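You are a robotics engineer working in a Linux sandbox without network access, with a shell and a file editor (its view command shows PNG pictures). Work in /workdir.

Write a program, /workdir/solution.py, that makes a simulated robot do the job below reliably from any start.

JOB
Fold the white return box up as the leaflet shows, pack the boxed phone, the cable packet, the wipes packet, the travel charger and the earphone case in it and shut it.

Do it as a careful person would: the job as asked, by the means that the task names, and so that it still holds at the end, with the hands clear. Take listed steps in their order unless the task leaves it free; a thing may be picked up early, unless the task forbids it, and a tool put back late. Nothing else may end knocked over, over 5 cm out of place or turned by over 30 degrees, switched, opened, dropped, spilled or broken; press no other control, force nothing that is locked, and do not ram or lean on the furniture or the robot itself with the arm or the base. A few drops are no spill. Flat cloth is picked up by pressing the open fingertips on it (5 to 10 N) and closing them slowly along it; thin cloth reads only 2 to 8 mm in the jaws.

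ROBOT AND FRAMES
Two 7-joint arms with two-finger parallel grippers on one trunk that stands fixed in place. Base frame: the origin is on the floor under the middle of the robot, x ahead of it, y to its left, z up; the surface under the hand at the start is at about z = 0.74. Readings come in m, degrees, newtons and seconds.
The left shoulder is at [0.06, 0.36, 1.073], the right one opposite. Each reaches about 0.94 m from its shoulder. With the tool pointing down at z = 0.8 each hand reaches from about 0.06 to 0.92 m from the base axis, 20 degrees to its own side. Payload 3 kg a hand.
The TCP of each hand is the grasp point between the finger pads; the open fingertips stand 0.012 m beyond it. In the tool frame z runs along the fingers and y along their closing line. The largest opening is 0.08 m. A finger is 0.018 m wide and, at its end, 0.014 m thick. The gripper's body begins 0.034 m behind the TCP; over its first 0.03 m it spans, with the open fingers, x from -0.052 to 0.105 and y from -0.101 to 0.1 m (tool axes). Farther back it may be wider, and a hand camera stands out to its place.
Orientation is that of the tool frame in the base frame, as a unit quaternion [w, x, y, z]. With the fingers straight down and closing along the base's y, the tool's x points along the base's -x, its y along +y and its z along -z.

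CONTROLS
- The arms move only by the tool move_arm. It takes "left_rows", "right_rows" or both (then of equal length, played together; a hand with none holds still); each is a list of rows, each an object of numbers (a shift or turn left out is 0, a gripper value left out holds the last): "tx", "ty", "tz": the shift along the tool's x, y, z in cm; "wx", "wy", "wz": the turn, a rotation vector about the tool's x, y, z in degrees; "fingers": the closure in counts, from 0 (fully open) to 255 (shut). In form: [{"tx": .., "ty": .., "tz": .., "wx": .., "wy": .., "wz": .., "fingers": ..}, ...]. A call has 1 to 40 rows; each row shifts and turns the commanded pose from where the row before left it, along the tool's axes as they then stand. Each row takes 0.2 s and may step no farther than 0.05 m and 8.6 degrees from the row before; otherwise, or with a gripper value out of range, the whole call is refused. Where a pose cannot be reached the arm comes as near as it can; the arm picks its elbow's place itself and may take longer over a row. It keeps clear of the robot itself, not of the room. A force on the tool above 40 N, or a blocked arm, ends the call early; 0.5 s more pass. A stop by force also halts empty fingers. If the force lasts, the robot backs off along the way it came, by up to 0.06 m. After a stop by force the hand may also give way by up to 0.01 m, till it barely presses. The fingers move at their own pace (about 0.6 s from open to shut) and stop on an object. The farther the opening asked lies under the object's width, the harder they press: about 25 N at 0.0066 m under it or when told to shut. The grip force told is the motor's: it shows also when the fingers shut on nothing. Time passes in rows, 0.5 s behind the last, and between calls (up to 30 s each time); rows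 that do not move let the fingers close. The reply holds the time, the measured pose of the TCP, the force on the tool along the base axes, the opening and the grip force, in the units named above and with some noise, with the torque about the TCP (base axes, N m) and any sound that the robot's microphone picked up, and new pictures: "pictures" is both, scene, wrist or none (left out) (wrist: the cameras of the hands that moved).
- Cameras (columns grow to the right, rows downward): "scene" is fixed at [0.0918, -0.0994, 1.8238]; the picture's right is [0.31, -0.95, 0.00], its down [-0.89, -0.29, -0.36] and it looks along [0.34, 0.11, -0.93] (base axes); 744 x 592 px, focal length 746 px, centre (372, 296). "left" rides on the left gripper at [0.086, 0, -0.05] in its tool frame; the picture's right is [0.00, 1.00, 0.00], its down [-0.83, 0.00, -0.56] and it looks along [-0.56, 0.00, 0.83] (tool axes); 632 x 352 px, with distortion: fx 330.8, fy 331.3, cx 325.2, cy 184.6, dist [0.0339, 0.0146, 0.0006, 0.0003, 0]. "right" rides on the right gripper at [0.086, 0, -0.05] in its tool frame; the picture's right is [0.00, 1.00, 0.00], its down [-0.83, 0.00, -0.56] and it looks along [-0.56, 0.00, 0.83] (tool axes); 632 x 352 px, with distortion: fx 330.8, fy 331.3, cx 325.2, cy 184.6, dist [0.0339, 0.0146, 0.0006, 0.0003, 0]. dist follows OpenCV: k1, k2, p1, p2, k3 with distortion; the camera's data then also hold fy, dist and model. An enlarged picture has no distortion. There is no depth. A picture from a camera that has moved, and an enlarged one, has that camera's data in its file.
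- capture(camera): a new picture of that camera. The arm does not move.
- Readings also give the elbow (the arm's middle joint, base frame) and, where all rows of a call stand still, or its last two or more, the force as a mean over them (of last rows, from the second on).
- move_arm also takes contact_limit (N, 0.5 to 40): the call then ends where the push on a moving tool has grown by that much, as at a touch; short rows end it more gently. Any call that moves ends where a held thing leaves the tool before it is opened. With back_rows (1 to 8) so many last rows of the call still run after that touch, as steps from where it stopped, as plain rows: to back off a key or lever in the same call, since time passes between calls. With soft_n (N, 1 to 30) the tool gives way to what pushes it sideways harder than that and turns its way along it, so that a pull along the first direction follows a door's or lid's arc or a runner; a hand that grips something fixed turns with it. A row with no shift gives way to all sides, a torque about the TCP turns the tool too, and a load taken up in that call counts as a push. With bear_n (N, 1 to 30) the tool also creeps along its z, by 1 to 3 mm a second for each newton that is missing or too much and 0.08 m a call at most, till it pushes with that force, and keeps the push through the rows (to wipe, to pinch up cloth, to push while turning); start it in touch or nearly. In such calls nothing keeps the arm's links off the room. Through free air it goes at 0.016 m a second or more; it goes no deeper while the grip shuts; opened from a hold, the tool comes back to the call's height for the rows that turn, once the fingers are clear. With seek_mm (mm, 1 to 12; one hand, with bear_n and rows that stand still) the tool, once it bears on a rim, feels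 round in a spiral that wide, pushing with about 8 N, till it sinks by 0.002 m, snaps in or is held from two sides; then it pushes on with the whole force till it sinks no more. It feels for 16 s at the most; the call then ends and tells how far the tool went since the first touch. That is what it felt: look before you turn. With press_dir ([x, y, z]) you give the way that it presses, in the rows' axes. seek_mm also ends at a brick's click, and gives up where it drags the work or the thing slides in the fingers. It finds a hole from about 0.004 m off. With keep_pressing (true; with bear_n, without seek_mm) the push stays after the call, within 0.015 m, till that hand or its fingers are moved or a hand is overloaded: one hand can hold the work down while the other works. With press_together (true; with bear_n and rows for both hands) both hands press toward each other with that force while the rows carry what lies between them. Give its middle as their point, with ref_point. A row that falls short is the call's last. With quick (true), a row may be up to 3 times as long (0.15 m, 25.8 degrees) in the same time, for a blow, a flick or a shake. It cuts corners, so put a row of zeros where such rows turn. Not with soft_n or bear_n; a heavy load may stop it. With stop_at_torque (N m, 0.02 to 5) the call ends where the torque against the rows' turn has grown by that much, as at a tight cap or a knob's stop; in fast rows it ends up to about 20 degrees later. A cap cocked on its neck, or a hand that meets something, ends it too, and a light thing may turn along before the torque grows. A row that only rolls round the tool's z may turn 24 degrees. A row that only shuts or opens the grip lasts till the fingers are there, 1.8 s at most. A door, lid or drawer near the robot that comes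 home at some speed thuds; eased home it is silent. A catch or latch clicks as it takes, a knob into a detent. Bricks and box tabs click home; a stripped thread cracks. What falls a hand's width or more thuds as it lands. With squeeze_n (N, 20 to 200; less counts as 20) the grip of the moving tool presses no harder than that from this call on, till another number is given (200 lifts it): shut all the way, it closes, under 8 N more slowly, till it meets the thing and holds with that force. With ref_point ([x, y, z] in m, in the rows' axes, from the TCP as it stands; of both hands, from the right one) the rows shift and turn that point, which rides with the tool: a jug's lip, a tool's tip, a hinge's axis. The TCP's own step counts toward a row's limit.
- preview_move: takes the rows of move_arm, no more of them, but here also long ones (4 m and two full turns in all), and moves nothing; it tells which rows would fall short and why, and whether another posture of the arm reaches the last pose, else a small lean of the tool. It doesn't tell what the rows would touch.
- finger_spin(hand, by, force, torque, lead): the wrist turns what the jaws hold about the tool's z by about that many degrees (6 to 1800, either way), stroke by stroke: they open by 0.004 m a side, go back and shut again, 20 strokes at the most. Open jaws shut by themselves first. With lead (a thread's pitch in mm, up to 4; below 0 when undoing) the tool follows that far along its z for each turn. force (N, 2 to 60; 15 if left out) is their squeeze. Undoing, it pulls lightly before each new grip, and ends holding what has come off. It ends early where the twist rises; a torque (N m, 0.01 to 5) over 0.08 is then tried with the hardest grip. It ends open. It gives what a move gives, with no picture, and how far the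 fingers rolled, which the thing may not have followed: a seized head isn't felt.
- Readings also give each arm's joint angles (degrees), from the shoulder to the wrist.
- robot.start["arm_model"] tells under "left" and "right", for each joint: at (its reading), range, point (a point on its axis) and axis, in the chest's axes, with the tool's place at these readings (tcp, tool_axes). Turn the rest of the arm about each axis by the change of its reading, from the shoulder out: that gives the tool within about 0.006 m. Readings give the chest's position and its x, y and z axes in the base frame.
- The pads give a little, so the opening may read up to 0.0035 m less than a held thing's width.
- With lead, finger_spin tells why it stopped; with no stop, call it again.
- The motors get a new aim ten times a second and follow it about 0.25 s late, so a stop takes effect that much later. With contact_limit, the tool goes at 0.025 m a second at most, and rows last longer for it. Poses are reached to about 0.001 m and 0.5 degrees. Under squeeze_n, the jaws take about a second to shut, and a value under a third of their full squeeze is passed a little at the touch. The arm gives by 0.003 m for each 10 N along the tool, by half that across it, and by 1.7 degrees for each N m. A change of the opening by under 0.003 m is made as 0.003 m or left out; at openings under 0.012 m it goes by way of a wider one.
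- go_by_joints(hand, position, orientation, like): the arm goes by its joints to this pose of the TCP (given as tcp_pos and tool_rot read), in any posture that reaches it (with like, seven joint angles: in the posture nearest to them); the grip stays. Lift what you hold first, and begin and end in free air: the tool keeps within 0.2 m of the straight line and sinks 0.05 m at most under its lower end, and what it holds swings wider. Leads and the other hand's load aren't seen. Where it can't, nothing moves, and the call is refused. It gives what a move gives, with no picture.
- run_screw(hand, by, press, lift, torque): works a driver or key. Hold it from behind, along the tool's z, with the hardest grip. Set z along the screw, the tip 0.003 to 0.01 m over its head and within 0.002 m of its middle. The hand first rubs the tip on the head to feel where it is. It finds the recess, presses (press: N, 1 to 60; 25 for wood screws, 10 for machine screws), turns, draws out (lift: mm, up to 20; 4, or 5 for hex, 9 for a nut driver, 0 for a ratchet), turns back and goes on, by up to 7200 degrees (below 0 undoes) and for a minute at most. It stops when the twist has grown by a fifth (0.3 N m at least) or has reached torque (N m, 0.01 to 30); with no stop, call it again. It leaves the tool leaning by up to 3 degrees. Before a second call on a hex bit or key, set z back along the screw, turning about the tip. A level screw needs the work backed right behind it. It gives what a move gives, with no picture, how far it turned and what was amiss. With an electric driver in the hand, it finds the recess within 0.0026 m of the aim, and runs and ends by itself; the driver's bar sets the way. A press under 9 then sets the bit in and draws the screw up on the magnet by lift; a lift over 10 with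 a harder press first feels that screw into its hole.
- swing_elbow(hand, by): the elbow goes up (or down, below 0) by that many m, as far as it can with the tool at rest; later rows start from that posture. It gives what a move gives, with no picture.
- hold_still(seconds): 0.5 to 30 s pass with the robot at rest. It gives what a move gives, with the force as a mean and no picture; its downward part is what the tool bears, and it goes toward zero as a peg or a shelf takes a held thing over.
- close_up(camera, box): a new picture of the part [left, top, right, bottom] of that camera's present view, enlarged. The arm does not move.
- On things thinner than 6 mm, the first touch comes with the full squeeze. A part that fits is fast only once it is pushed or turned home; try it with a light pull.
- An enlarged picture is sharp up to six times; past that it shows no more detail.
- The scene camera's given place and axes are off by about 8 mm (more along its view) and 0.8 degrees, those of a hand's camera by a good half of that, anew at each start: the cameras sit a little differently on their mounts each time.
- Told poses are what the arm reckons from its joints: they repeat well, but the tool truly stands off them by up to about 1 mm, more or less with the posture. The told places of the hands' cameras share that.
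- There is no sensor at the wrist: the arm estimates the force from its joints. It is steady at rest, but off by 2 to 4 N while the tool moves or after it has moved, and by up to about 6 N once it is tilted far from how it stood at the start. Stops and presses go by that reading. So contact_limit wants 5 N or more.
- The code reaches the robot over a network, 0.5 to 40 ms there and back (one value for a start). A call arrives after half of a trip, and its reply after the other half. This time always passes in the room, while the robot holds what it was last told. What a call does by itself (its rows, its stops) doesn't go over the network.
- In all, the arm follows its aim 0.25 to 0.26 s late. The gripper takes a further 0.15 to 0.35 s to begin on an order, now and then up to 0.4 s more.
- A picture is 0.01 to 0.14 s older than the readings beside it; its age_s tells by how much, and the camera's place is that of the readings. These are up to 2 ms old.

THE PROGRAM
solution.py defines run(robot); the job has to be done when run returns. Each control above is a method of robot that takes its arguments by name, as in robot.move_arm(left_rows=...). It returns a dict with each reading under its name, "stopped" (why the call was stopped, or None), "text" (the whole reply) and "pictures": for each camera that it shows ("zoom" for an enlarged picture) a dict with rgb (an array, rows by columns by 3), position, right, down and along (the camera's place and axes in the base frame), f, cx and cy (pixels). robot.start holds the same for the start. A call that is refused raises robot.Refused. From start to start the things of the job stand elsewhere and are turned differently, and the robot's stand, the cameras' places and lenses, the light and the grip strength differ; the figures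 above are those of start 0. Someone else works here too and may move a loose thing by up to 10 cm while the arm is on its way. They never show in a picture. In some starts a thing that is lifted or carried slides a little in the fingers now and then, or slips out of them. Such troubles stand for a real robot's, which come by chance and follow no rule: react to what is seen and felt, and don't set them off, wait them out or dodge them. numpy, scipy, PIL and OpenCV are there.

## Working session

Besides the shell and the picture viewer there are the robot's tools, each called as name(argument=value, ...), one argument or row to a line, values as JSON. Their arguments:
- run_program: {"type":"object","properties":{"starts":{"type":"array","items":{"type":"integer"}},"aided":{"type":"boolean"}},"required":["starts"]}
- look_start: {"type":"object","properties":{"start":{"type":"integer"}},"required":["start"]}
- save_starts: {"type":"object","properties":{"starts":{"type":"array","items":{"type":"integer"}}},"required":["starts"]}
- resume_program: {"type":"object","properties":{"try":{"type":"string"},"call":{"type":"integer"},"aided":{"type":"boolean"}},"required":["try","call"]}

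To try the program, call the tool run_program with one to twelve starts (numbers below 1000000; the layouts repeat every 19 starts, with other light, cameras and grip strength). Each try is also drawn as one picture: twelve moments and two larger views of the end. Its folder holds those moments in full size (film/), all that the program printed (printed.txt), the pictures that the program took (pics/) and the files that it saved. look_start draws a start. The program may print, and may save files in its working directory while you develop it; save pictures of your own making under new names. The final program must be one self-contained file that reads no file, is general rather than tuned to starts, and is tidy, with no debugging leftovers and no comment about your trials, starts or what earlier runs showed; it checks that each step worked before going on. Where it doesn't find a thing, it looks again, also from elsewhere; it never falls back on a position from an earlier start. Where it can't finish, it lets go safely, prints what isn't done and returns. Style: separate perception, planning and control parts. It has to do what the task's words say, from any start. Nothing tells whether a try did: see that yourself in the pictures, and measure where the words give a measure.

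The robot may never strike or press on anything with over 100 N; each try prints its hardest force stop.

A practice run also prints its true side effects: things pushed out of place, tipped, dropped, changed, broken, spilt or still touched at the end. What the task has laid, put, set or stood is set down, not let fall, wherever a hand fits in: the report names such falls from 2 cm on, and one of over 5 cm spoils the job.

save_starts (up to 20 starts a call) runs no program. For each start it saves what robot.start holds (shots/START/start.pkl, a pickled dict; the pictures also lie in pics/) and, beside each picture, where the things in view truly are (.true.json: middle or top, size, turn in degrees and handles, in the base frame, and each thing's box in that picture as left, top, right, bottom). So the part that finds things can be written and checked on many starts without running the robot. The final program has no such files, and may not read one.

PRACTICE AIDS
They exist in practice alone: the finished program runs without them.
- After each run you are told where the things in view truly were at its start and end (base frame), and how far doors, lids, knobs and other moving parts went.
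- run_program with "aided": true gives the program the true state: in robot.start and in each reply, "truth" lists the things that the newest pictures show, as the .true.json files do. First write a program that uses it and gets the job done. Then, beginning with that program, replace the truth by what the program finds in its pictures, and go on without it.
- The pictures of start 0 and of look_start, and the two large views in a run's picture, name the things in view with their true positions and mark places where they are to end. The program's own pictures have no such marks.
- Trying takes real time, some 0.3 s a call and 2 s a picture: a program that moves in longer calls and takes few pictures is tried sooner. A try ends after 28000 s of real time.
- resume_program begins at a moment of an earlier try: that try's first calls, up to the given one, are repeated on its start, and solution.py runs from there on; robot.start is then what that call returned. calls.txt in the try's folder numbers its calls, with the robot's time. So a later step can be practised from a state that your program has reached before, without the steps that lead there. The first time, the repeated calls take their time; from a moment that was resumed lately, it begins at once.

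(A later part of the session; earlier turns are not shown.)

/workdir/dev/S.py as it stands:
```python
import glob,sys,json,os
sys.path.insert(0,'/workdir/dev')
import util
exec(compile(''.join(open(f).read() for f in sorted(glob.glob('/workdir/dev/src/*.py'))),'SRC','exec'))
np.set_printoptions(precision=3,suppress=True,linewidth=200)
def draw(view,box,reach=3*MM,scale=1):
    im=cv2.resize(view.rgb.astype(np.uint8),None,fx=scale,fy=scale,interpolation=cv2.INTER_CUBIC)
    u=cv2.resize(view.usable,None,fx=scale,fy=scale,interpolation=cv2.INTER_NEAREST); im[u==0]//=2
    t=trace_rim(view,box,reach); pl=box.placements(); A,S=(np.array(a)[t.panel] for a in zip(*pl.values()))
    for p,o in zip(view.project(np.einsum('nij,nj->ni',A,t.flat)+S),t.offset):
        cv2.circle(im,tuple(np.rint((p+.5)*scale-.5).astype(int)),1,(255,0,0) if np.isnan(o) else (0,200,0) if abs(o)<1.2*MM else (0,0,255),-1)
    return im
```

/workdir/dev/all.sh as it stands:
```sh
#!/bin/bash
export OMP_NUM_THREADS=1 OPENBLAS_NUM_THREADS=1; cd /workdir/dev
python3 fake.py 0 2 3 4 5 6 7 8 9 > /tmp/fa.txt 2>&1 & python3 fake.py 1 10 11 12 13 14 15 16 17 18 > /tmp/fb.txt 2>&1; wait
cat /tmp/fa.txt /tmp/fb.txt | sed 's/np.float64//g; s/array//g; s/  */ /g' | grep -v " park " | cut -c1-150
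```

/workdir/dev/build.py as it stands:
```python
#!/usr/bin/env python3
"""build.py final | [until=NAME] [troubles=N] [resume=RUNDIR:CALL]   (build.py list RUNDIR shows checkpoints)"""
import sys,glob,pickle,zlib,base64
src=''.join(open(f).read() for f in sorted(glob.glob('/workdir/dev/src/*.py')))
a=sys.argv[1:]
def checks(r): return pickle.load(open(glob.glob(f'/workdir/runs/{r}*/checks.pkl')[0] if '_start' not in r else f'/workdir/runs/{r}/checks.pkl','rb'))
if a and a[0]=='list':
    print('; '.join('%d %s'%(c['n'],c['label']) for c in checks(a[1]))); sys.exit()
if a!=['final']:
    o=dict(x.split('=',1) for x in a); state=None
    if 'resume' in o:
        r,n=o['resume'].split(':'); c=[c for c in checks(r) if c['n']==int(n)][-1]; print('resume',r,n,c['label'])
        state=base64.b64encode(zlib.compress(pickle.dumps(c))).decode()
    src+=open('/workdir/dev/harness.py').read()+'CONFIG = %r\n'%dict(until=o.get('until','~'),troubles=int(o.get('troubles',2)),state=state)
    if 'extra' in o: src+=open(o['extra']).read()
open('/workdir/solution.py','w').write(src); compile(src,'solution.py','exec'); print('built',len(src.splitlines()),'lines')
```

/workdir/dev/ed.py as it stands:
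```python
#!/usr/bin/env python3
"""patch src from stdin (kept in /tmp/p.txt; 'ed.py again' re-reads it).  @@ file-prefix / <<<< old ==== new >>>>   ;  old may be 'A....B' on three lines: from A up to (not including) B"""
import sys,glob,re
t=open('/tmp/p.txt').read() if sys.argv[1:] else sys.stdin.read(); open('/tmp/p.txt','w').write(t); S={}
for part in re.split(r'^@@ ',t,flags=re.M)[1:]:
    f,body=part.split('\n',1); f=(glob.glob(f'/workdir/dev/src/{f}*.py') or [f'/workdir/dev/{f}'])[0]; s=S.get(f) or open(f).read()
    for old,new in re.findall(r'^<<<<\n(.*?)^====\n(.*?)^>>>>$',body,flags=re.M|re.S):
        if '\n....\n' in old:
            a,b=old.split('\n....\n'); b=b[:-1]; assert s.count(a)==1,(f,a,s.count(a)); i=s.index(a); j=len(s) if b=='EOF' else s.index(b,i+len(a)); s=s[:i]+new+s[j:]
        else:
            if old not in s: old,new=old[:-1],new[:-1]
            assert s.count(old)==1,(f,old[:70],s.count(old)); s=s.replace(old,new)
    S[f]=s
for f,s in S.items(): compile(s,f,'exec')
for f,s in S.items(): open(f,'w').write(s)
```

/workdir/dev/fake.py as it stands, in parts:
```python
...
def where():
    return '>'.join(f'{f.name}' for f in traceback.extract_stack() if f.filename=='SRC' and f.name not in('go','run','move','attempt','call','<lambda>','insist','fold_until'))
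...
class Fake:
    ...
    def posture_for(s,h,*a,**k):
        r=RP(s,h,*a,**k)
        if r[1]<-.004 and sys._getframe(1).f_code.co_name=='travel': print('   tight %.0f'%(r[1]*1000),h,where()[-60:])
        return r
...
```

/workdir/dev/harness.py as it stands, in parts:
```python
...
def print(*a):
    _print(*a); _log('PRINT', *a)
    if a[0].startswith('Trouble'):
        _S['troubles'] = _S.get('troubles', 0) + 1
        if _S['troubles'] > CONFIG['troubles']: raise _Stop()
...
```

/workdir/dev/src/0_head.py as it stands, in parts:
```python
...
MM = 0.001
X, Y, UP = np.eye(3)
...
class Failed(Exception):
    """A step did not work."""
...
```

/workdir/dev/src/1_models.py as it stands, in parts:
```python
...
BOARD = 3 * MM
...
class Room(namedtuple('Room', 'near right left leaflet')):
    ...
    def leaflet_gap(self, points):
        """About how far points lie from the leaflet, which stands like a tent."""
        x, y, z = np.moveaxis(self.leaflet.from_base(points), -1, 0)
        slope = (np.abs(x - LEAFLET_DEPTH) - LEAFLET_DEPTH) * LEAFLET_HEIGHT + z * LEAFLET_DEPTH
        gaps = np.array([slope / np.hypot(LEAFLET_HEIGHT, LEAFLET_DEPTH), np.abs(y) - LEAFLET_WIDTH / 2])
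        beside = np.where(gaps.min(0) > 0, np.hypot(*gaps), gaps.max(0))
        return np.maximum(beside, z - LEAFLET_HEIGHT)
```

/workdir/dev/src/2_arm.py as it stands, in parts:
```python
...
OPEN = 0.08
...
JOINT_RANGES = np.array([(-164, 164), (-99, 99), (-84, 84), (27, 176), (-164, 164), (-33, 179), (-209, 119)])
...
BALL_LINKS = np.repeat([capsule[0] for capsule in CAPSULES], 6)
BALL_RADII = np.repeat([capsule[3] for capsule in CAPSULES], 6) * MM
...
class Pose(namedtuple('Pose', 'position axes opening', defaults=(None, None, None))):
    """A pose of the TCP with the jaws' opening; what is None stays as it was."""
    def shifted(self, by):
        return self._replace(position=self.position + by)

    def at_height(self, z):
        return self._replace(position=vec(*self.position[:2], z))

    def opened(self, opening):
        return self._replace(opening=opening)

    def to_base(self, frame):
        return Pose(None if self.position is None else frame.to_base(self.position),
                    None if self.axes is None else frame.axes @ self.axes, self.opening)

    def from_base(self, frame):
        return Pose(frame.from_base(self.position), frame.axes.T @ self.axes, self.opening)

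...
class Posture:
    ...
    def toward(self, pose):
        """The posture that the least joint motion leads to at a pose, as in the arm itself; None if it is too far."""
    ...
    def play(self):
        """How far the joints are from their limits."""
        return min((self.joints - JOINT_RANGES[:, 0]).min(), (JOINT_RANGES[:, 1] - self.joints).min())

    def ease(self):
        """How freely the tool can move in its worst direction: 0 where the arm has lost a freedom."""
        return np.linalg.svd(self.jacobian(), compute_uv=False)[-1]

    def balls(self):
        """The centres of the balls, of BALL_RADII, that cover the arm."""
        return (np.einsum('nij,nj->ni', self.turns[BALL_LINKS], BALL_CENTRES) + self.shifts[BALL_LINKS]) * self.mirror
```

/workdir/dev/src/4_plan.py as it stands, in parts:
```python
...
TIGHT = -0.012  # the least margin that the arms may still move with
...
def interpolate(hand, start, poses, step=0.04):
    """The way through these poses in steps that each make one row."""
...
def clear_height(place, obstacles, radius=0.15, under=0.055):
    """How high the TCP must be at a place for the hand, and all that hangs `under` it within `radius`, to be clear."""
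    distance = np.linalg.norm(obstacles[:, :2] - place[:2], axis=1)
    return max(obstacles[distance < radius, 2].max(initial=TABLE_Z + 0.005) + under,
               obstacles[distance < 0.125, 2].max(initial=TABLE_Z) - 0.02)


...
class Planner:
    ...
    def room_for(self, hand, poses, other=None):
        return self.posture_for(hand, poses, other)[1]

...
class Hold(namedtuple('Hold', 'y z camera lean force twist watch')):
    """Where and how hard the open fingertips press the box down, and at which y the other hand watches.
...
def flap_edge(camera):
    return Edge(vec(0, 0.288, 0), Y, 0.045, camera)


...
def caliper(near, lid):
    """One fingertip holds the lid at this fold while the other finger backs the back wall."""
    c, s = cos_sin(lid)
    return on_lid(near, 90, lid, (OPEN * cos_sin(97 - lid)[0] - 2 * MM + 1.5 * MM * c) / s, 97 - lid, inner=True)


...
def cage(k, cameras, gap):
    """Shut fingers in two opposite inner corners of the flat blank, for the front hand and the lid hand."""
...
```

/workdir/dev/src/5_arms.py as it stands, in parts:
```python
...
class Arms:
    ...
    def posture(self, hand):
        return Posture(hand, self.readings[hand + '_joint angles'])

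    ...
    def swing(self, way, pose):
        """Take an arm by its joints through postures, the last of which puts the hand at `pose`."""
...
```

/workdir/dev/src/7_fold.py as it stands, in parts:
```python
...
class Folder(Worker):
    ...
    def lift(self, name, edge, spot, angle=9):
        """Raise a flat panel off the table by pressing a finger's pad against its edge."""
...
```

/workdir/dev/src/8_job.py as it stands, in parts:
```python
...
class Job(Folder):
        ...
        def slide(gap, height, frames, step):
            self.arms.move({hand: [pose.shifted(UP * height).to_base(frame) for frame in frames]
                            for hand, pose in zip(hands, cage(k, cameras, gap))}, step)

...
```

```bash
cd /workdir/dev; python3 ed.py <<'EOF'
@@ 4
<<<<
ON_LID_ROOT = Hold(0.159, BOARD, -Y, 25, 26, 55, 0.29)
====
ON_LID_HINGE = Hold(0.139, BOARD, -Y, 25, 26, 55, 0.29)
ON_LID_ROOT = Hold(0.159, BOARD, -Y, 25, 26, 55, 0.29)
>>>>
@@ 7
<<<<
        self.lift('flap', flap_edge(self.near), ON_LID_ROOT, 15)
====
        self.lift('flap', flap_edge(self.near), ON_LID_HINGE, 15)
>>>>
@@ fake.py
<<<<
print('   tight %.0f'%(r[1]*1000),h,where()[-60:])
====
print('   tight %.0f'%(r[1]*1000),h,where()[-60:],why(s,r[0],h,*a) if r[0] else '')
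>>>>
<<<<
def dry(st):
====
def why(pl,P,h,poses,other,twist=0):
    best=(9,)
    rows=interpolate(h,poses[0],poses,.02)
    for i,row in enumerate(rows):
        P=P.toward(row)
        if not P: return 'no ik',i,len(rows)
        b=P.balls(); g=np.linalg.norm(b[:,None]-other.balls(),axis=2)-BALL_RADII[:,None]-BALL_RADII-np.where(np.outer(BALL_LINKS==6,BALL_LINKS==6),.01,.024)
        k=np.unravel_index(g.argmin(),g.shape); lim=np.minimum(P.joints-JOINT_RANGES[:,0],JOINT_RANGES[:,1]-P.joints)
        for v,n in((g.min(),'arm%d/%d'%(k[0]//6,k[1]//6)),((b[:,1]-BALL_RADII).min()-pl.room.right-.008,'wall'),((pl.room.leaflet_gap(b)-BALL_RADII).min(),'leaflet'),((P.play()-8)*.002,'q%d'%(lim.argmin()+1)),((P.ease()-.06)*.4,'ease')):
            best=min(best,(v,n,i,len(rows),int(P.twist)))
    return best[1:]
def dry(st):
>>>>
EOF
export OMP_NUM_THREADS=1 OPENBLAS_NUM_THREADS=1; (python3 fake.py 1 9 14 0 > /tmp/fa.txt 2>&1 & python3 fake.py 8 12 13 4 15 17 > /tmp/fb.txt 2>&1; wait; cat /tmp/fa.txt /tmp/fb.txt | sed 's/np.float64//g; s/array//g; s/  */ /g' | cut -c1-170)
```

```text
START 1 [ 0.33 -0.68 0.454] [ 0.8 -0.05 0. ] box [ 0.53 -0.16] -173.0 work [ 0.531 0.035 -180. ]
 park cable packet left [ 0.66 0.11 -147. ] -> [ 0.48 0.29 -180. ] lean 0
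 park boxed phone left [ 0.62 0.26 107. ] -> [ 0.62 0.35 107. ] lean 0
 park earphone case right [ 0.86 -0.41 65. ] -> [ 0.66 -0.41 65. ] lean 15
 park travel charger right [ 0.51 -0.59 74. ] -> [ 0.51 -0.48 74. ] lean 0
 tight -18 right shut>tuck_lid>approach>travel ('arm8/4', 44, 46, -8)
 FAILED shut the box ('Trouble shutting the lid: the right arm has no room there.', 'shut') 
 end t=731 calls=534 pics=103 cpu=14
START 9 [ 0.286 -0.678 0.43 ] [ 0.76 -0.15 3. ] box [ 0.5 -0.01] -157.0 work [ 0.514 0.035 -180. ]
 park cable packet left [ 0.72 0.13 174. ] -> [ 0.66 0.29 174. ] lean 0
 tight -5 left fold_ears>action>approach>travel ('ease', 10, 23, 20)
 tight -5 right fold_lid_rims>lift>action>approach>travel ('ease', 3, 29, -1)
 park travel charger right [ 0.36 -0.34 20. ] -> [ 0.42 -0.37 20. ] lean 15
 tight -5 right pack>action>move_thing>travel ('ease', 8, 84, 0)
 slow pack the travel charger 16
 tight -20 right shut>tuck_lid>approach>travel ('arm8/4', 44, 46, -9)
 FAILED shut the box ('Trouble shutting the lid: the right arm has no room there.', 'shut') 
 end t=705 calls=507 pics=99 cpu=27
START 14 [ 0.298 -0.57 0.494] [ 0.75 -0.04 -4. ] box [ 0.55 -0.05] 170.0 work [ 0.502 0.035 180. ]
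 park cable packet left [ 0.58 0.28 -122. ] -> [ 0.58 0.33 -122. ] lean 0
 71 place_blank>shift_blank>slide {'left play': -6.134}
 74 place_blank>shift_blank>inspect>watch>visit>travel>swing {'left play': -6.134}
 75 place_blank>shift_blank>inspect>watch>visit>travel>swing {'left play': -6.134}
 tight -5 left fold_ears>action>approach>travel ('ease', 10, 23, 22)
 tight -6 right fold_lid_rims>lift>action>approach>travel ('ease', 3, 29, -1)
 tight -5 right fold_lid_rims>bend>action>approach>travel ('ease', 3, 22, 5)
 park wipes packet right [ 0.39 -0.41 -21. ] -> [ 0.42 -0.36 -21. ] lean 15
 tight -5 right pack>action>move_thing>travel ('ease', 8, 62, 0)
 slow pack the wipes packet 15
 park boxed phone left [0.41 0.35 2. ] -> [0.42 0.36 2. ] lean 15
 tight -5 left pack>action>move_thing>travel ('ease', 4, 44, 0)
 slow pack the boxed phone 20
 tight -22 right shut>tuck_lid>approach>travel ('arm8/4', 44, 46, -9)
 FAILED shut the box ('Trouble shutting the lid: the right arm has no room there.', 'shut') 
 end t=715 calls=523 pics=101 cpu=50
START 0 [ 0.286 -0.57 0.47 ] [0.67 0.06 0. ] box [0.46 0.03] 163.0 work [ 0.418 0.035 180. ]
 park wipes packet right [ 0.6 -0.19 23. ] -> [ 0.65 -0.24 23. ] lean 0
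 park cable packet right [ 0.34 0.26 105. ] -> [ 0.33 0.33 105. ] lean 0
 tight trip -6 right 3 place_blank>shift_blank>retire>visit>travel
 73 place_blank>shift_blank>retire>visit>travel>swing {'arms': 0.018}
 tight -16 left place_blank>shift_blank>travel ('ease', 16, 18, -8)
 FAILED lay the flat box between the hands ('Trouble moving the flat box: the left arm has no room there.', 'place_blank') 
 end t=89 calls=77 pics=20 cpu=36
START 8 [ 0.29 -0.582 0.526] [ 0.77 -0.08 0. ] box [ 0.5 -0.01] 177.0 work [ 0.53 0.035 180. ]
 park cable packet right [ 0.37 0.25 -161. ] -> [ 0.43 0.3 -161. ] lean 0
 tight trip -8 right 3 place_blank>shift_blank>retire>visit>travel
 58 place_blank>shift_blank>retire>visit>travel>swing {'arms': 0.016}
 tight -12 right place_blank>shift_blank>travel ('ease', 5, 18, 0)
 FAILED lay the flat box between the hands ('Trouble moving the flat box: the right arm has no room there.', 'place_blank') 
 end t=74 calls=62 pics=18 cpu=20
START 12 [ 0.282 -0.57 0.394] [ 0.74 -0.13 -8. ] box [ 0.52 -0.16] 159.0 work [ 0.507 0.035 180. ]
 park cable packet left [ 0.63 0.16 -21. ] -> [ 0.66 0.28 -21. ] lean 0
 tight -6 left blank>shift_blank>make_room>park><genexpr>>move_thing>travel ('ease', 4, 45, 0)
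 park boxed phone left [ 0.39 0.22 -41. ] -> [0.78 0.18 0. ] lean 0
 FAILED lay the flat box between the hands ('Trouble moving the flat box: the hands have no room to move the box.', 'place_blank') 
 end t=78 calls=68 pics=19 cpu=22
START 13 [ 0.334 -0.682 0.426] [ 0.76 -0.03 -7. ] box [ 0.56 -0.04] 166.0 work [ 0.514 0.035 180. ]
 park cable packet left [ 0.64 0.2 -168. ] -> [ 0.65 0.3 -168. ] lean 0
 tight -12 right place_blank>shift_blank>travel ('ease', 5, 14, 0)
 FAILED lay the flat box between the hands ('Trouble moving the flat box: the right arm has no room there.', 'place_blank') 
 end t=67 calls=58 pics=18 cpu=2
START 4 [ 0.322 -0.57 0.448] [ 0.72 0.08 -6. ] box [ 0.53 -0.01] -171.0 work [ 0.454 0.035 -180. ]
 park earphone case right [ 0.42 -0.36 107. ] -> [ 0.43 -0.41 107. ] lean 15
 park boxed phone left [ 0.47 0.27 -12. ] -> [0.47 0.31 0. ] lean 0
 tight -11 left place_blank>shift_blank>travel ('ease', 15, 17, 2)
 slow lay the flat box between the hands 41
 tight -7 left fold_ears>action>approach>travel ('ease', 22, 23, 63)
 tight -13 right fold_lid_rims>lift>action>approach>travel ('ease', 3, 29, -7)
 FAILED fold the lid's wings and flap ('Trouble folding the wing: the right arm has no room there.', 'fold_lid_rims>lift') 
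 end t=470 calls=344 pics=69 cpu=47
START 15 [ 0.334 -0.57 0.478] [ 0.74 0.04 -11. ] box [ 0.5 -0.05] 148.0 work [ 0.466 0.035 180. ]
 park boxed phone left [ 0.42 0.32 82. ] -> [ 0.42 0.34 90. ] lean 15
 71 place_blank>shift_blank>slide {'left play': -12.006}
 74 place_blank>shift_blank>inspect>watch>visit>travel>swing {'left play': -12.006}
 75 place_blank>shift_blank>inspect>watch>visit>travel>swing {'left play': -12.006}
 slow lay the flat box between the hands 20
 tight -6 left fold_ears>action>approach>travel ('ease', 12, 23, 19)
 tight -11 right fold_lid_rims>lift>action>approach>travel ('ease', 3, 29, -1)
 tight -10 right fold_lid_rims>bend>action>approach>travel ('ease', 3, 22, 5)
 tight -5 right pack>action>move_thing>travel ('ease', 4, 60, 0)
 tight -4 left pack>action>move_thing>travel ('ease', 4, 49, 0)
 tight -24 right shut>tuck_lid>approach>travel 
 FAILED shut the box ('Trouble shutting the lid: the right arm has no room there.', 'shut') 
 end t=718 calls=506 pics=97 cpu=33
START 17 [ 0.386 -0.634 0.478] [ 0.77 -0.15 -4. ] box [0.54 0. ] -176.0 work [ 0.518 0.035 -180. ]
 park boxed phone left [0.68 0.25 8. ] -> [0.66 0.31 0. ] lean 0
 tight -4 left fold_ears>action>approach>travel ('ease', 0, 23, 39)
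 tight -4 right fold_lid_rims>lift>action>approach>travel ('ease', 3, 29, -1)
 park wipes packet right [ 0.83 -0.43 16. ] -> [ 0.66 -0.43 16. ] lean 0
 tight -20 right shut>tuck_lid>approach>travel ('arm8/4', 44, 46, -8)
 FAILED shut the box ('Trouble shutting the lid: the right arm has no room there.', 'shut') 
 end t=714 calls=512 pics=99 cpu=13
```

```bash
cd /workdir/dev; python3 ed.py <<'EOF'
@@ 4
<<<<
(posture.ease() - 0.06) * 0.4)
====
(posture.ease() - 0.06) * 0.1)
>>>>
@@ 7
<<<<
[first] + swing + [caliper(near, lid) for lid in (50, 93)])
====
[first] + swing + [caliper(near, lid) for lid in (50, 93, 50)] + swing[-1:])
>>>>
@@ fake.py
<<<<
((P.ease()-.06)*.4,'ease')
====
((P.ease()-.06)*.1,'ease')
>>>>
EOF
export OMP_NUM_THREADS=1 OPENBLAS_NUM_THREADS=1; (UNTIL=lay Q=63,74 python3 fake.py 14 > /tmp/fa.txt 2>&1 & UNTIL=lay python3 fake.py 8 12 13 0 > /tmp/fb.txt 2>&1; wait; cat /tmp/fa.txt /tmp/fb.txt | sed 's/np.float64//g; s/array//g; s/  */ /g' | cut -c1-190)
```

```text
START 14 [ 0.298 -0.57 0.494] [ 0.75 -0.04 -4. ] box [ 0.55 -0.05] 170.0 work [ 0.502 0.035 180. ]
 park cable packet left [ 0.58 0.28 -122. ] -> [ 0.58 0.33 -122. ] lean 0
 64 place_blank>shift_blank>slide (([-34., 35., 58., 139., -57., 35., -30.]), (0.11)) (([ -0., 26., -0., 126., 0., 28., -80.]), (0.121))
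 65 place_blank>shift_blank>slide (([-26., 42., 48., 135., -67., 32., -23.]), (0.102)) (([ -0., 34., -0., 124., 0., 22., -80.]), (0.121))
 66 place_blank>shift_blank>slide (([-25., 42., 47., 135., -68., 32., -23.]), (0.101)) (([ -0., 35., -0., 124., 0., 22., -80.]), (0.121))
 67 place_blank>shift_blank>slide (([-24., 43., 47., 134., -67., 33., -23.]), (0.104)) (([ 0., 34., 0., 125., -0., 21., -80.]), (0.119))
 68 place_blank>shift_blank>slide (([-31., 32., 44., 149., -76., 22., -7.]), (0.07)) (([ 8., 35., 2., 122., -3., 23., -77.]), (0.124))
 69 place_blank>shift_blank>slide (([-31., 32., 43., 150., -76., 22., -7.]), (0.068)) (([ 8., 36., 2., 121., -3., 23., -78.]), (0.125))
 70 place_blank>shift_blank>slide {'left play': -8.157}
 70 place_blank>shift_blank>slide (([-72., 15., 92., 160., -37., 25., -36.]), (0.045)) (([ 7., 22., 3., 124., -2., 34., -78.]), (0.129))
 71 spect>watch>visit>travel>swing (([-72., 15., 92., 160., -37., 25., -36.]), (0.045)) (([ 7., 22., 3., 124., -2., 34., -78.]), (0.129))
 72 spect>watch>visit>travel>swing (([-72., 15., 92., 160., -37., 25., -36.]), (0.045)) (([-10., 7., 33., 141., -6., 34., -62.]), (0.099))
 73 place_blank>shift_blank>inspect>watch>visit>travel>swing {'left play': -8.157}
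 73 spect>watch>visit>travel>swing (([-72., 15., 92., 160., -37., 25., -36.]), (0.045)) (([-10., 7., 33., 141., -6., 34., -62.]), (0.099))
 74 place_blank>shift_blank>inspect>watch>visit>travel>swing {'left play': -8.157}
 end t=101 calls=83 pics=22 cpu=2
START 8 [ 0.29 -0.582 0.526] [ 0.77 -0.08 0. ] box [ 0.5 -0.01] 177.0 work [ 0.53 0.035 180. ]
 park cable packet right [ 0.37 0.25 -161. ] -> [ 0.43 0.3 -161. ] lean 0
 tight trip -8 right 3 place_blank>shift_blank>retire>visit>travel
 58 place_blank>shift_blank>retire>visit>travel>swing {'arms': 0.016}
 tight -5 right place_blank>shift_blank>travel ('q4', 3, 18, -53)
 slow lay the flat box between the hands 21
 end t=107 calls=87 pics=22 cpu=22
START 12 [ 0.282 -0.57 0.394] [ 0.74 -0.13 -8. ] box [ 0.52 -0.16] 159.0 work [ 0.507 0.035 180. ]
 park cable packet left [ 0.63 0.16 -21. ] -> [ 0.66 0.28 -21. ] lean 0
 tight -5 left blank>shift_blank>make_room>park><genexpr>>move_thing>travel ('q7', 0, 46, 42)
 park boxed phone left [ 0.39 0.22 -41. ] -> [ 0.78 0.31 -41. ] lean 0
 tight -24 right place_blank>shift_blank>travel 
 FAILED lay the flat box between the hands ('Trouble moving the flat box: the right arm has no room there.', 'place_blank') 
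 end t=93 calls=75 pics=19 cpu=23
START 13 [ 0.334 -0.682 0.426] [ 0.76 -0.03 -7. ] box [ 0.56 -0.04] 166.0 work [ 0.514 0.035 180. ]
 park cable packet left [ 0.64 0.2 -168. ] -> [ 0.65 0.3 -168. ] lean 0
 tight -5 right place_blank>shift_blank>travel ('ease', 4, 14, -54)
 end t=99 calls=82 pics=22 cpu=3
START 0 [ 0.286 -0.57 0.47 ] [0.67 0.06 0. ] box [0.46 0.03] 163.0 work [ 0.418 0.035 180. ]
 park wipes packet right [ 0.6 -0.19 23. ] -> [ 0.65 -0.24 23. ] lean 0
 park cable packet right [ 0.34 0.26 105. ] -> [ 0.33 0.33 105. ] lean 0
 tight trip -6 right 3 place_blank>shift_blank>retire>visit>travel
 73 place_blank>shift_blank>retire>visit>travel>swing {'arms': 0.018}
 tight -11 left place_blank>shift_blank>travel ('q4', 17, 18, 64)
 91 place_blank>shift_blank>slide {'left play': 3.004}
 94 place_blank>shift_blank>inspect>watch>visit>travel>swing {'left play': 3.427}
 95 place_blank>shift_blank>inspect>watch>visit>travel>swing {'left play': 3.427}
 slow lay the flat box between the hands 48
 end t=125 calls=103 pics=24 cpu=49
```

```bash
cd /workdir/dev; python3 ed.py <<'EOF'
@@ 4
<<<<
def joint_steps(postures, step):
====
def from_above(poses, obstacles):
    """These poses with the way down to the first and the way up from the last."""
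    first, last = (pose.at_height(max(clear_height(pose.position, obstacles), pose.position[2]))
                   for pose in (poses[0], Pose(poses[-1].position)))
    return [first, *poses, last]


def joint_steps(postures, step):
>>>>
@@ 6
<<<<
        first, last = (pose.at_height(max(clear_height(pose.position, obstacles), pose.position[2]))
....
        if margin < TIGHT:
====
        poses = from_above(poses, obstacles)
        posture, margin = self.planner.posture_for(hand, poses, other, twist)
>>>>
<<<<
        self.arms.swing(way, first)
====
        self.arms.swing(way, poses[0])
>>>>
@@ 8
<<<<
    def cage_choice(self, frames):
....
    def shift_blank(self):
====
    def cage_choice(self, frames):
        """The corners and the ways for the cameras that leave the arms most room all along these frames."""
        hands, best = (self.front_hand, self.lid_hand), (TIGHT, None)
        pushing = 1 if frames[0].from_base(frames[-1].to_base(0.281 * Y))[0] > 0 else -1
        for k, *cameras in itertools.product((pushing, -pushing), (-Y, self.near), (Y, self.near)):
            margin = min(self.planner.room_for(hand, cage_way(pose, frames))
                         for hand, pose in zip(hands, cage(k, cameras, 6 * MM)))
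            best = max(best, (margin, (k, cameras)), key=lambda choice: choice[0])
            if margin >= -3 * MM:
                break
        if not best[1]:
            raise Failed('the hands have no room to move the box')
        return best[1]

>>>>
<<<<
[pose.shifted(UP * 0.12).opened(OPEN).to_base(frames[0])] + [pose.to_base(f) for f in frames])
====
cage_way(pose, frames))
>>>>
<<<<
((6, 60, 15), (6, 5, 15), (6, 0, 1.5), (0, 0, 2)):
====
((6, 50, 15), (6, 5, 15), (6, 0, 1.5), (0, 0, 2)):
>>>>
<<<<
        slide(4 * MM, 0.1, [target], 0.04)
====
        slide(4 * MM, 0.05, [target], 0.04)
>>>>
@@ 4
<<<<
class Grip(namedtuple
====
def cage_way(pose, frames):
    """A hand's way into its corner from where it can look, along with the blank, and out."""
    return ([pose.shifted(UP * 0.09).opened(OPEN).to_base(frames[0])] + [pose.to_base(frame) for frame in frames]
            + [pose.shifted(UP * 0.05).to_base(frames[-1])])


class Grip(namedtuple
>>>>
EOF
time ./all.sh
```

```text
START 0 [ 0.286 -0.57 0.47 ] [0.67 0.06 0. ] box [0.46 0.03] 163.0 work [ 0.418 0.035 180. ]
 tight trip -6 right 3 place_blank>shift_blank>retire>visit>travel
 73 place_blank>shift_blank>retire>visit>travel>swing {'arms': 0.018}
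 tight -11 left place_blank>shift_blank>travel ('q4', 16, 17, -56)
 94 place_blank>shift_blank>inspect>watch>visit>travel>rise {'left play': 2.941}
 95 place_blank>shift_blank>inspect>watch>visit>travel>swing {'left play': 2.941}
 96 place_blank>shift_blank>inspect>watch>visit>travel>swing {'left play': 2.941}
 slow lay the flat box between the hands 49
 tight -5 left fold_ears>action>approach>travel ('q4', 0, 23, -62)
 tight -11 right fold_lid_rims>lift>action>approach>travel ('q4', 3, 29, -39)
 354 fold_lid_rims>lift>action {'right play': 2.622}
 357 fold_lid_rims>lift>action {'right play': 3.815}
 358 fold_lid_rims>lift>watch>visit>travel>rise {'right play': 3.315}
 359 fold_lid_rims>lift>watch>visit>travel>swing {'right play': 3.347}
 tight -12 right fold_lid_rims>bend>action>approach>travel ('q4', 2, 22, 75)
 FAILED fold the lid's wings and flap ('Trouble folding the wing: the right arm has no room there.', 'fold_lid_rims>bend') 
 end t=497 calls=361 pics=70 cpu=55
START 2 [ 0.386 -0.582 0.526] [0.84 0.03 7. ] box [ 0.57 -0.01] 4.0 work [ 0.572 -0.035 0. ]
 end t=743 calls=525 pics=98 cpu=12
START 3 [ 0.382 -0.582 0.53 ] [0.85 0.01 2. ] box [0.66 0.03] -175.0 work [ 0.568 0.035 -180. ]
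 422 pack>action>move_thing>travel>swing {'right play': 2.529}
 423 pack>action>move_thing>travel>swing {'right play': 2.529}
 454 pack>action>move_thing>put {'right play': -54.055}
 457 pack>action>move_thing>put>set_down {'right play': -54.055}
 458 pack>action>move_thing>put>set_down {'right play': -60.832}
 459 pack>action>move_thing>put>set_down {'right play': -60.832}
 460 pack>action>move_thing>put {'right play': -57.912}
 462 pack>action>move_thing>retire>visit>travel>rise {'right play': -51.561}
 463 pack>action>move_thing>retire>visit>travel>swing {'right play': -47.199}
 464 pack>action>move_thing>retire>visit>travel>swing {'right play': -14.399}
 end t=770 calls=553 pics=102 cpu=18
START 4 [ 0.322 -0.57 0.448] [ 0.72 0.08 -6. ] box [ 0.53 -0.01] -171.0 work [ 0.454 0.035 -180. ]
 slow lay the flat box between the hands 32
 tight -4 right fold_lid_rims>bend>action>approach>travel ('q4', 0, 22, 33)
 end t=793 calls=563 pics=102 cpu=46
START 5 [ 0.458 -0.602 0.522] [ 0.95 -0.07 2. ] box [ 0.61 -0.05] 20.0 work [ 0.59 -0.035 0. ]
 FAILED pack the cable packet ('Trouble packing the cable packet: there is no way to move the cable packet.', 'pack') 
 end t=560 calls=402 pics=82 cpu=9
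START 6 [ 0.382 -0.582 0.526] [ 0.82 -0.06 -8. ] box [ 0.57 -0.01] -168.0 work [ 0.568 0.035 -180. ]
 391 pack>action>move_thing>travel>swing {'right play': 2.892}
 392 pack>action>move_thing>travel>swing {'right play': 2.892}
 end t=735 calls=520 pics=98 cpu=15
START 7 [ 0.386 -0.682 0.426] [ 0.84 -0.01 -5. ] box [ 0.62 -0.1 ] 163.0 work [ 0.572 0.035 180. ]
 end t=764 calls=539 pics=100 cpu=13
START 8 [ 0.29 -0.582 0.526] [ 0.77 -0.08 0. ] box [ 0.5 -0.01] 177.0 work [ 0.53 0.035 180. ]
 tight trip -8 right 3 place_blank>shift_blank>retire>visit>travel
 58 place_blank>shift_blank>retire>visit>travel>swing {'arms': 0.016}
 slow lay the flat box between the hands 20
 slow pack the earphone case 63
 end t=739 calls=532 pics=100 cpu=96
START 9 [ 0.286 -0.678 0.43 ] [ 0.76 -0.15 3. ] box [ 0.5 -0.01] -157.0 work [ 0.514 0.035 -180. ]
 slow pack the travel charger 27
 end t=745 calls=531 pics=100 cpu=37
START 1 [ 0.33 -0.68 0.454] [ 0.8 -0.05 0. ] box [ 0.53 -0.16] -173.0 work [ 0.531 0.035 -180. ]
 tight -4 right pack>action>move_thing>travel ('ease', 6, 69, 0)
 410 pack>action>move_thing>put {'right leaflet': -0.001}
 end t=760 calls=545 pics=102 cpu=15
START 10 [ 0.386 -0.582 0.526] [0.85 0.01 0. ] box [0.55 0. ] 167.0 work [ 0.572 0.035 180. ]
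 end t=746 calls=523 pics=98 cpu=15
START 11 [ 0.438 -0.686 0.422] [ 0.88 -0.18 -3. ] box [ 0.62 -0.08] -176.0 work [ 0.609 0.035 -180. ]
 end t=739 calls=528 pics=100 cpu=14
START 12 [ 0.282 -0.57 0.394] [ 0.74 -0.13 -8. ] box [ 0.52 -0.16] 159.0 work [ 0.507 0.035 180. ]
 tight -5 left blank>shift_blank>make_room>park><genexpr>>move_thing>travel ('q7', 0, 46, 42)
 FAILED lay the flat box between the hands ('Trouble moving the flat box: the hands have no room to move the box.', 'place_blank') 
 end t=79 calls=68 pics=19 cpu=21
START 13 [ 0.334 -0.682 0.426] [ 0.76 -0.03 -7. ] box [ 0.56 -0.04] 166.0 work [ 0.514 0.035 180. ]
 end t=733 calls=519 pics=98 cpu=12
START 14 [ 0.298 -0.57 0.494] [ 0.75 -0.04 -4. ] box [ 0.55 -0.05] 170.0 work [ 0.502 0.035 180. ]
 end t=728 calls=518 pics=98 cpu=20
START 15 [ 0.334 -0.57 0.478] [ 0.74 0.04 -11. ] box [ 0.5 -0.05] 148.0 work [ 0.466 0.035 180. ]
 slow lay the flat box between the hands 20
 end t=751 calls=527 pics=98 cpu=33
START 16 [ 0.394 -0.646 0.478] [ 0.85 -0.03 -8. ] box [ 0.66 -0.03] 167.0 work [ 0.58 0.035 180. ]
 end t=766 calls=549 pics=102 cpu=15
START 17 [ 0.386 -0.634 0.478] [ 0.77 -0.15 -4. ] box [0.54 0. ] -176.0 work [ 0.518 0.035 -180. ]
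 end t=754 calls=536 pics=100 cpu=12
START 18 [ 0.45 -0.646 0.382] [ 0.9 -0.14 0. ] box [ 0.61 -0.04] 168.0 work [ 0.582 0.035 180. ]
 144 fold_ears>watch>visit>travel>swing {'left play': 3.27}
 145 fold_ears>watch>visit>travel>swing {'left play': 3.27}
 FAILED pack the cable packet ('Trouble packing the cable packet: there is no way to move the cable packet.', 'pack') 
 end t=607 calls=436 pics=86 cpu=11
real	5m2.378s
user	7m48.294s
sys	0m0.455s
```

```bash
cd /workdir/dev; python3 build.py troubles=5; grep -c "cage_way" src/*.py
```

```text
built 2209 lines
src/0_head.py:0
src/1_models.py:0
src/2_arm.py:0
src/3_see.py:0
src/4_plan.py:1
src/5_arms.py:0
src/6_work.py:0
src/7_fold.py:0
src/8_job.py:2
```

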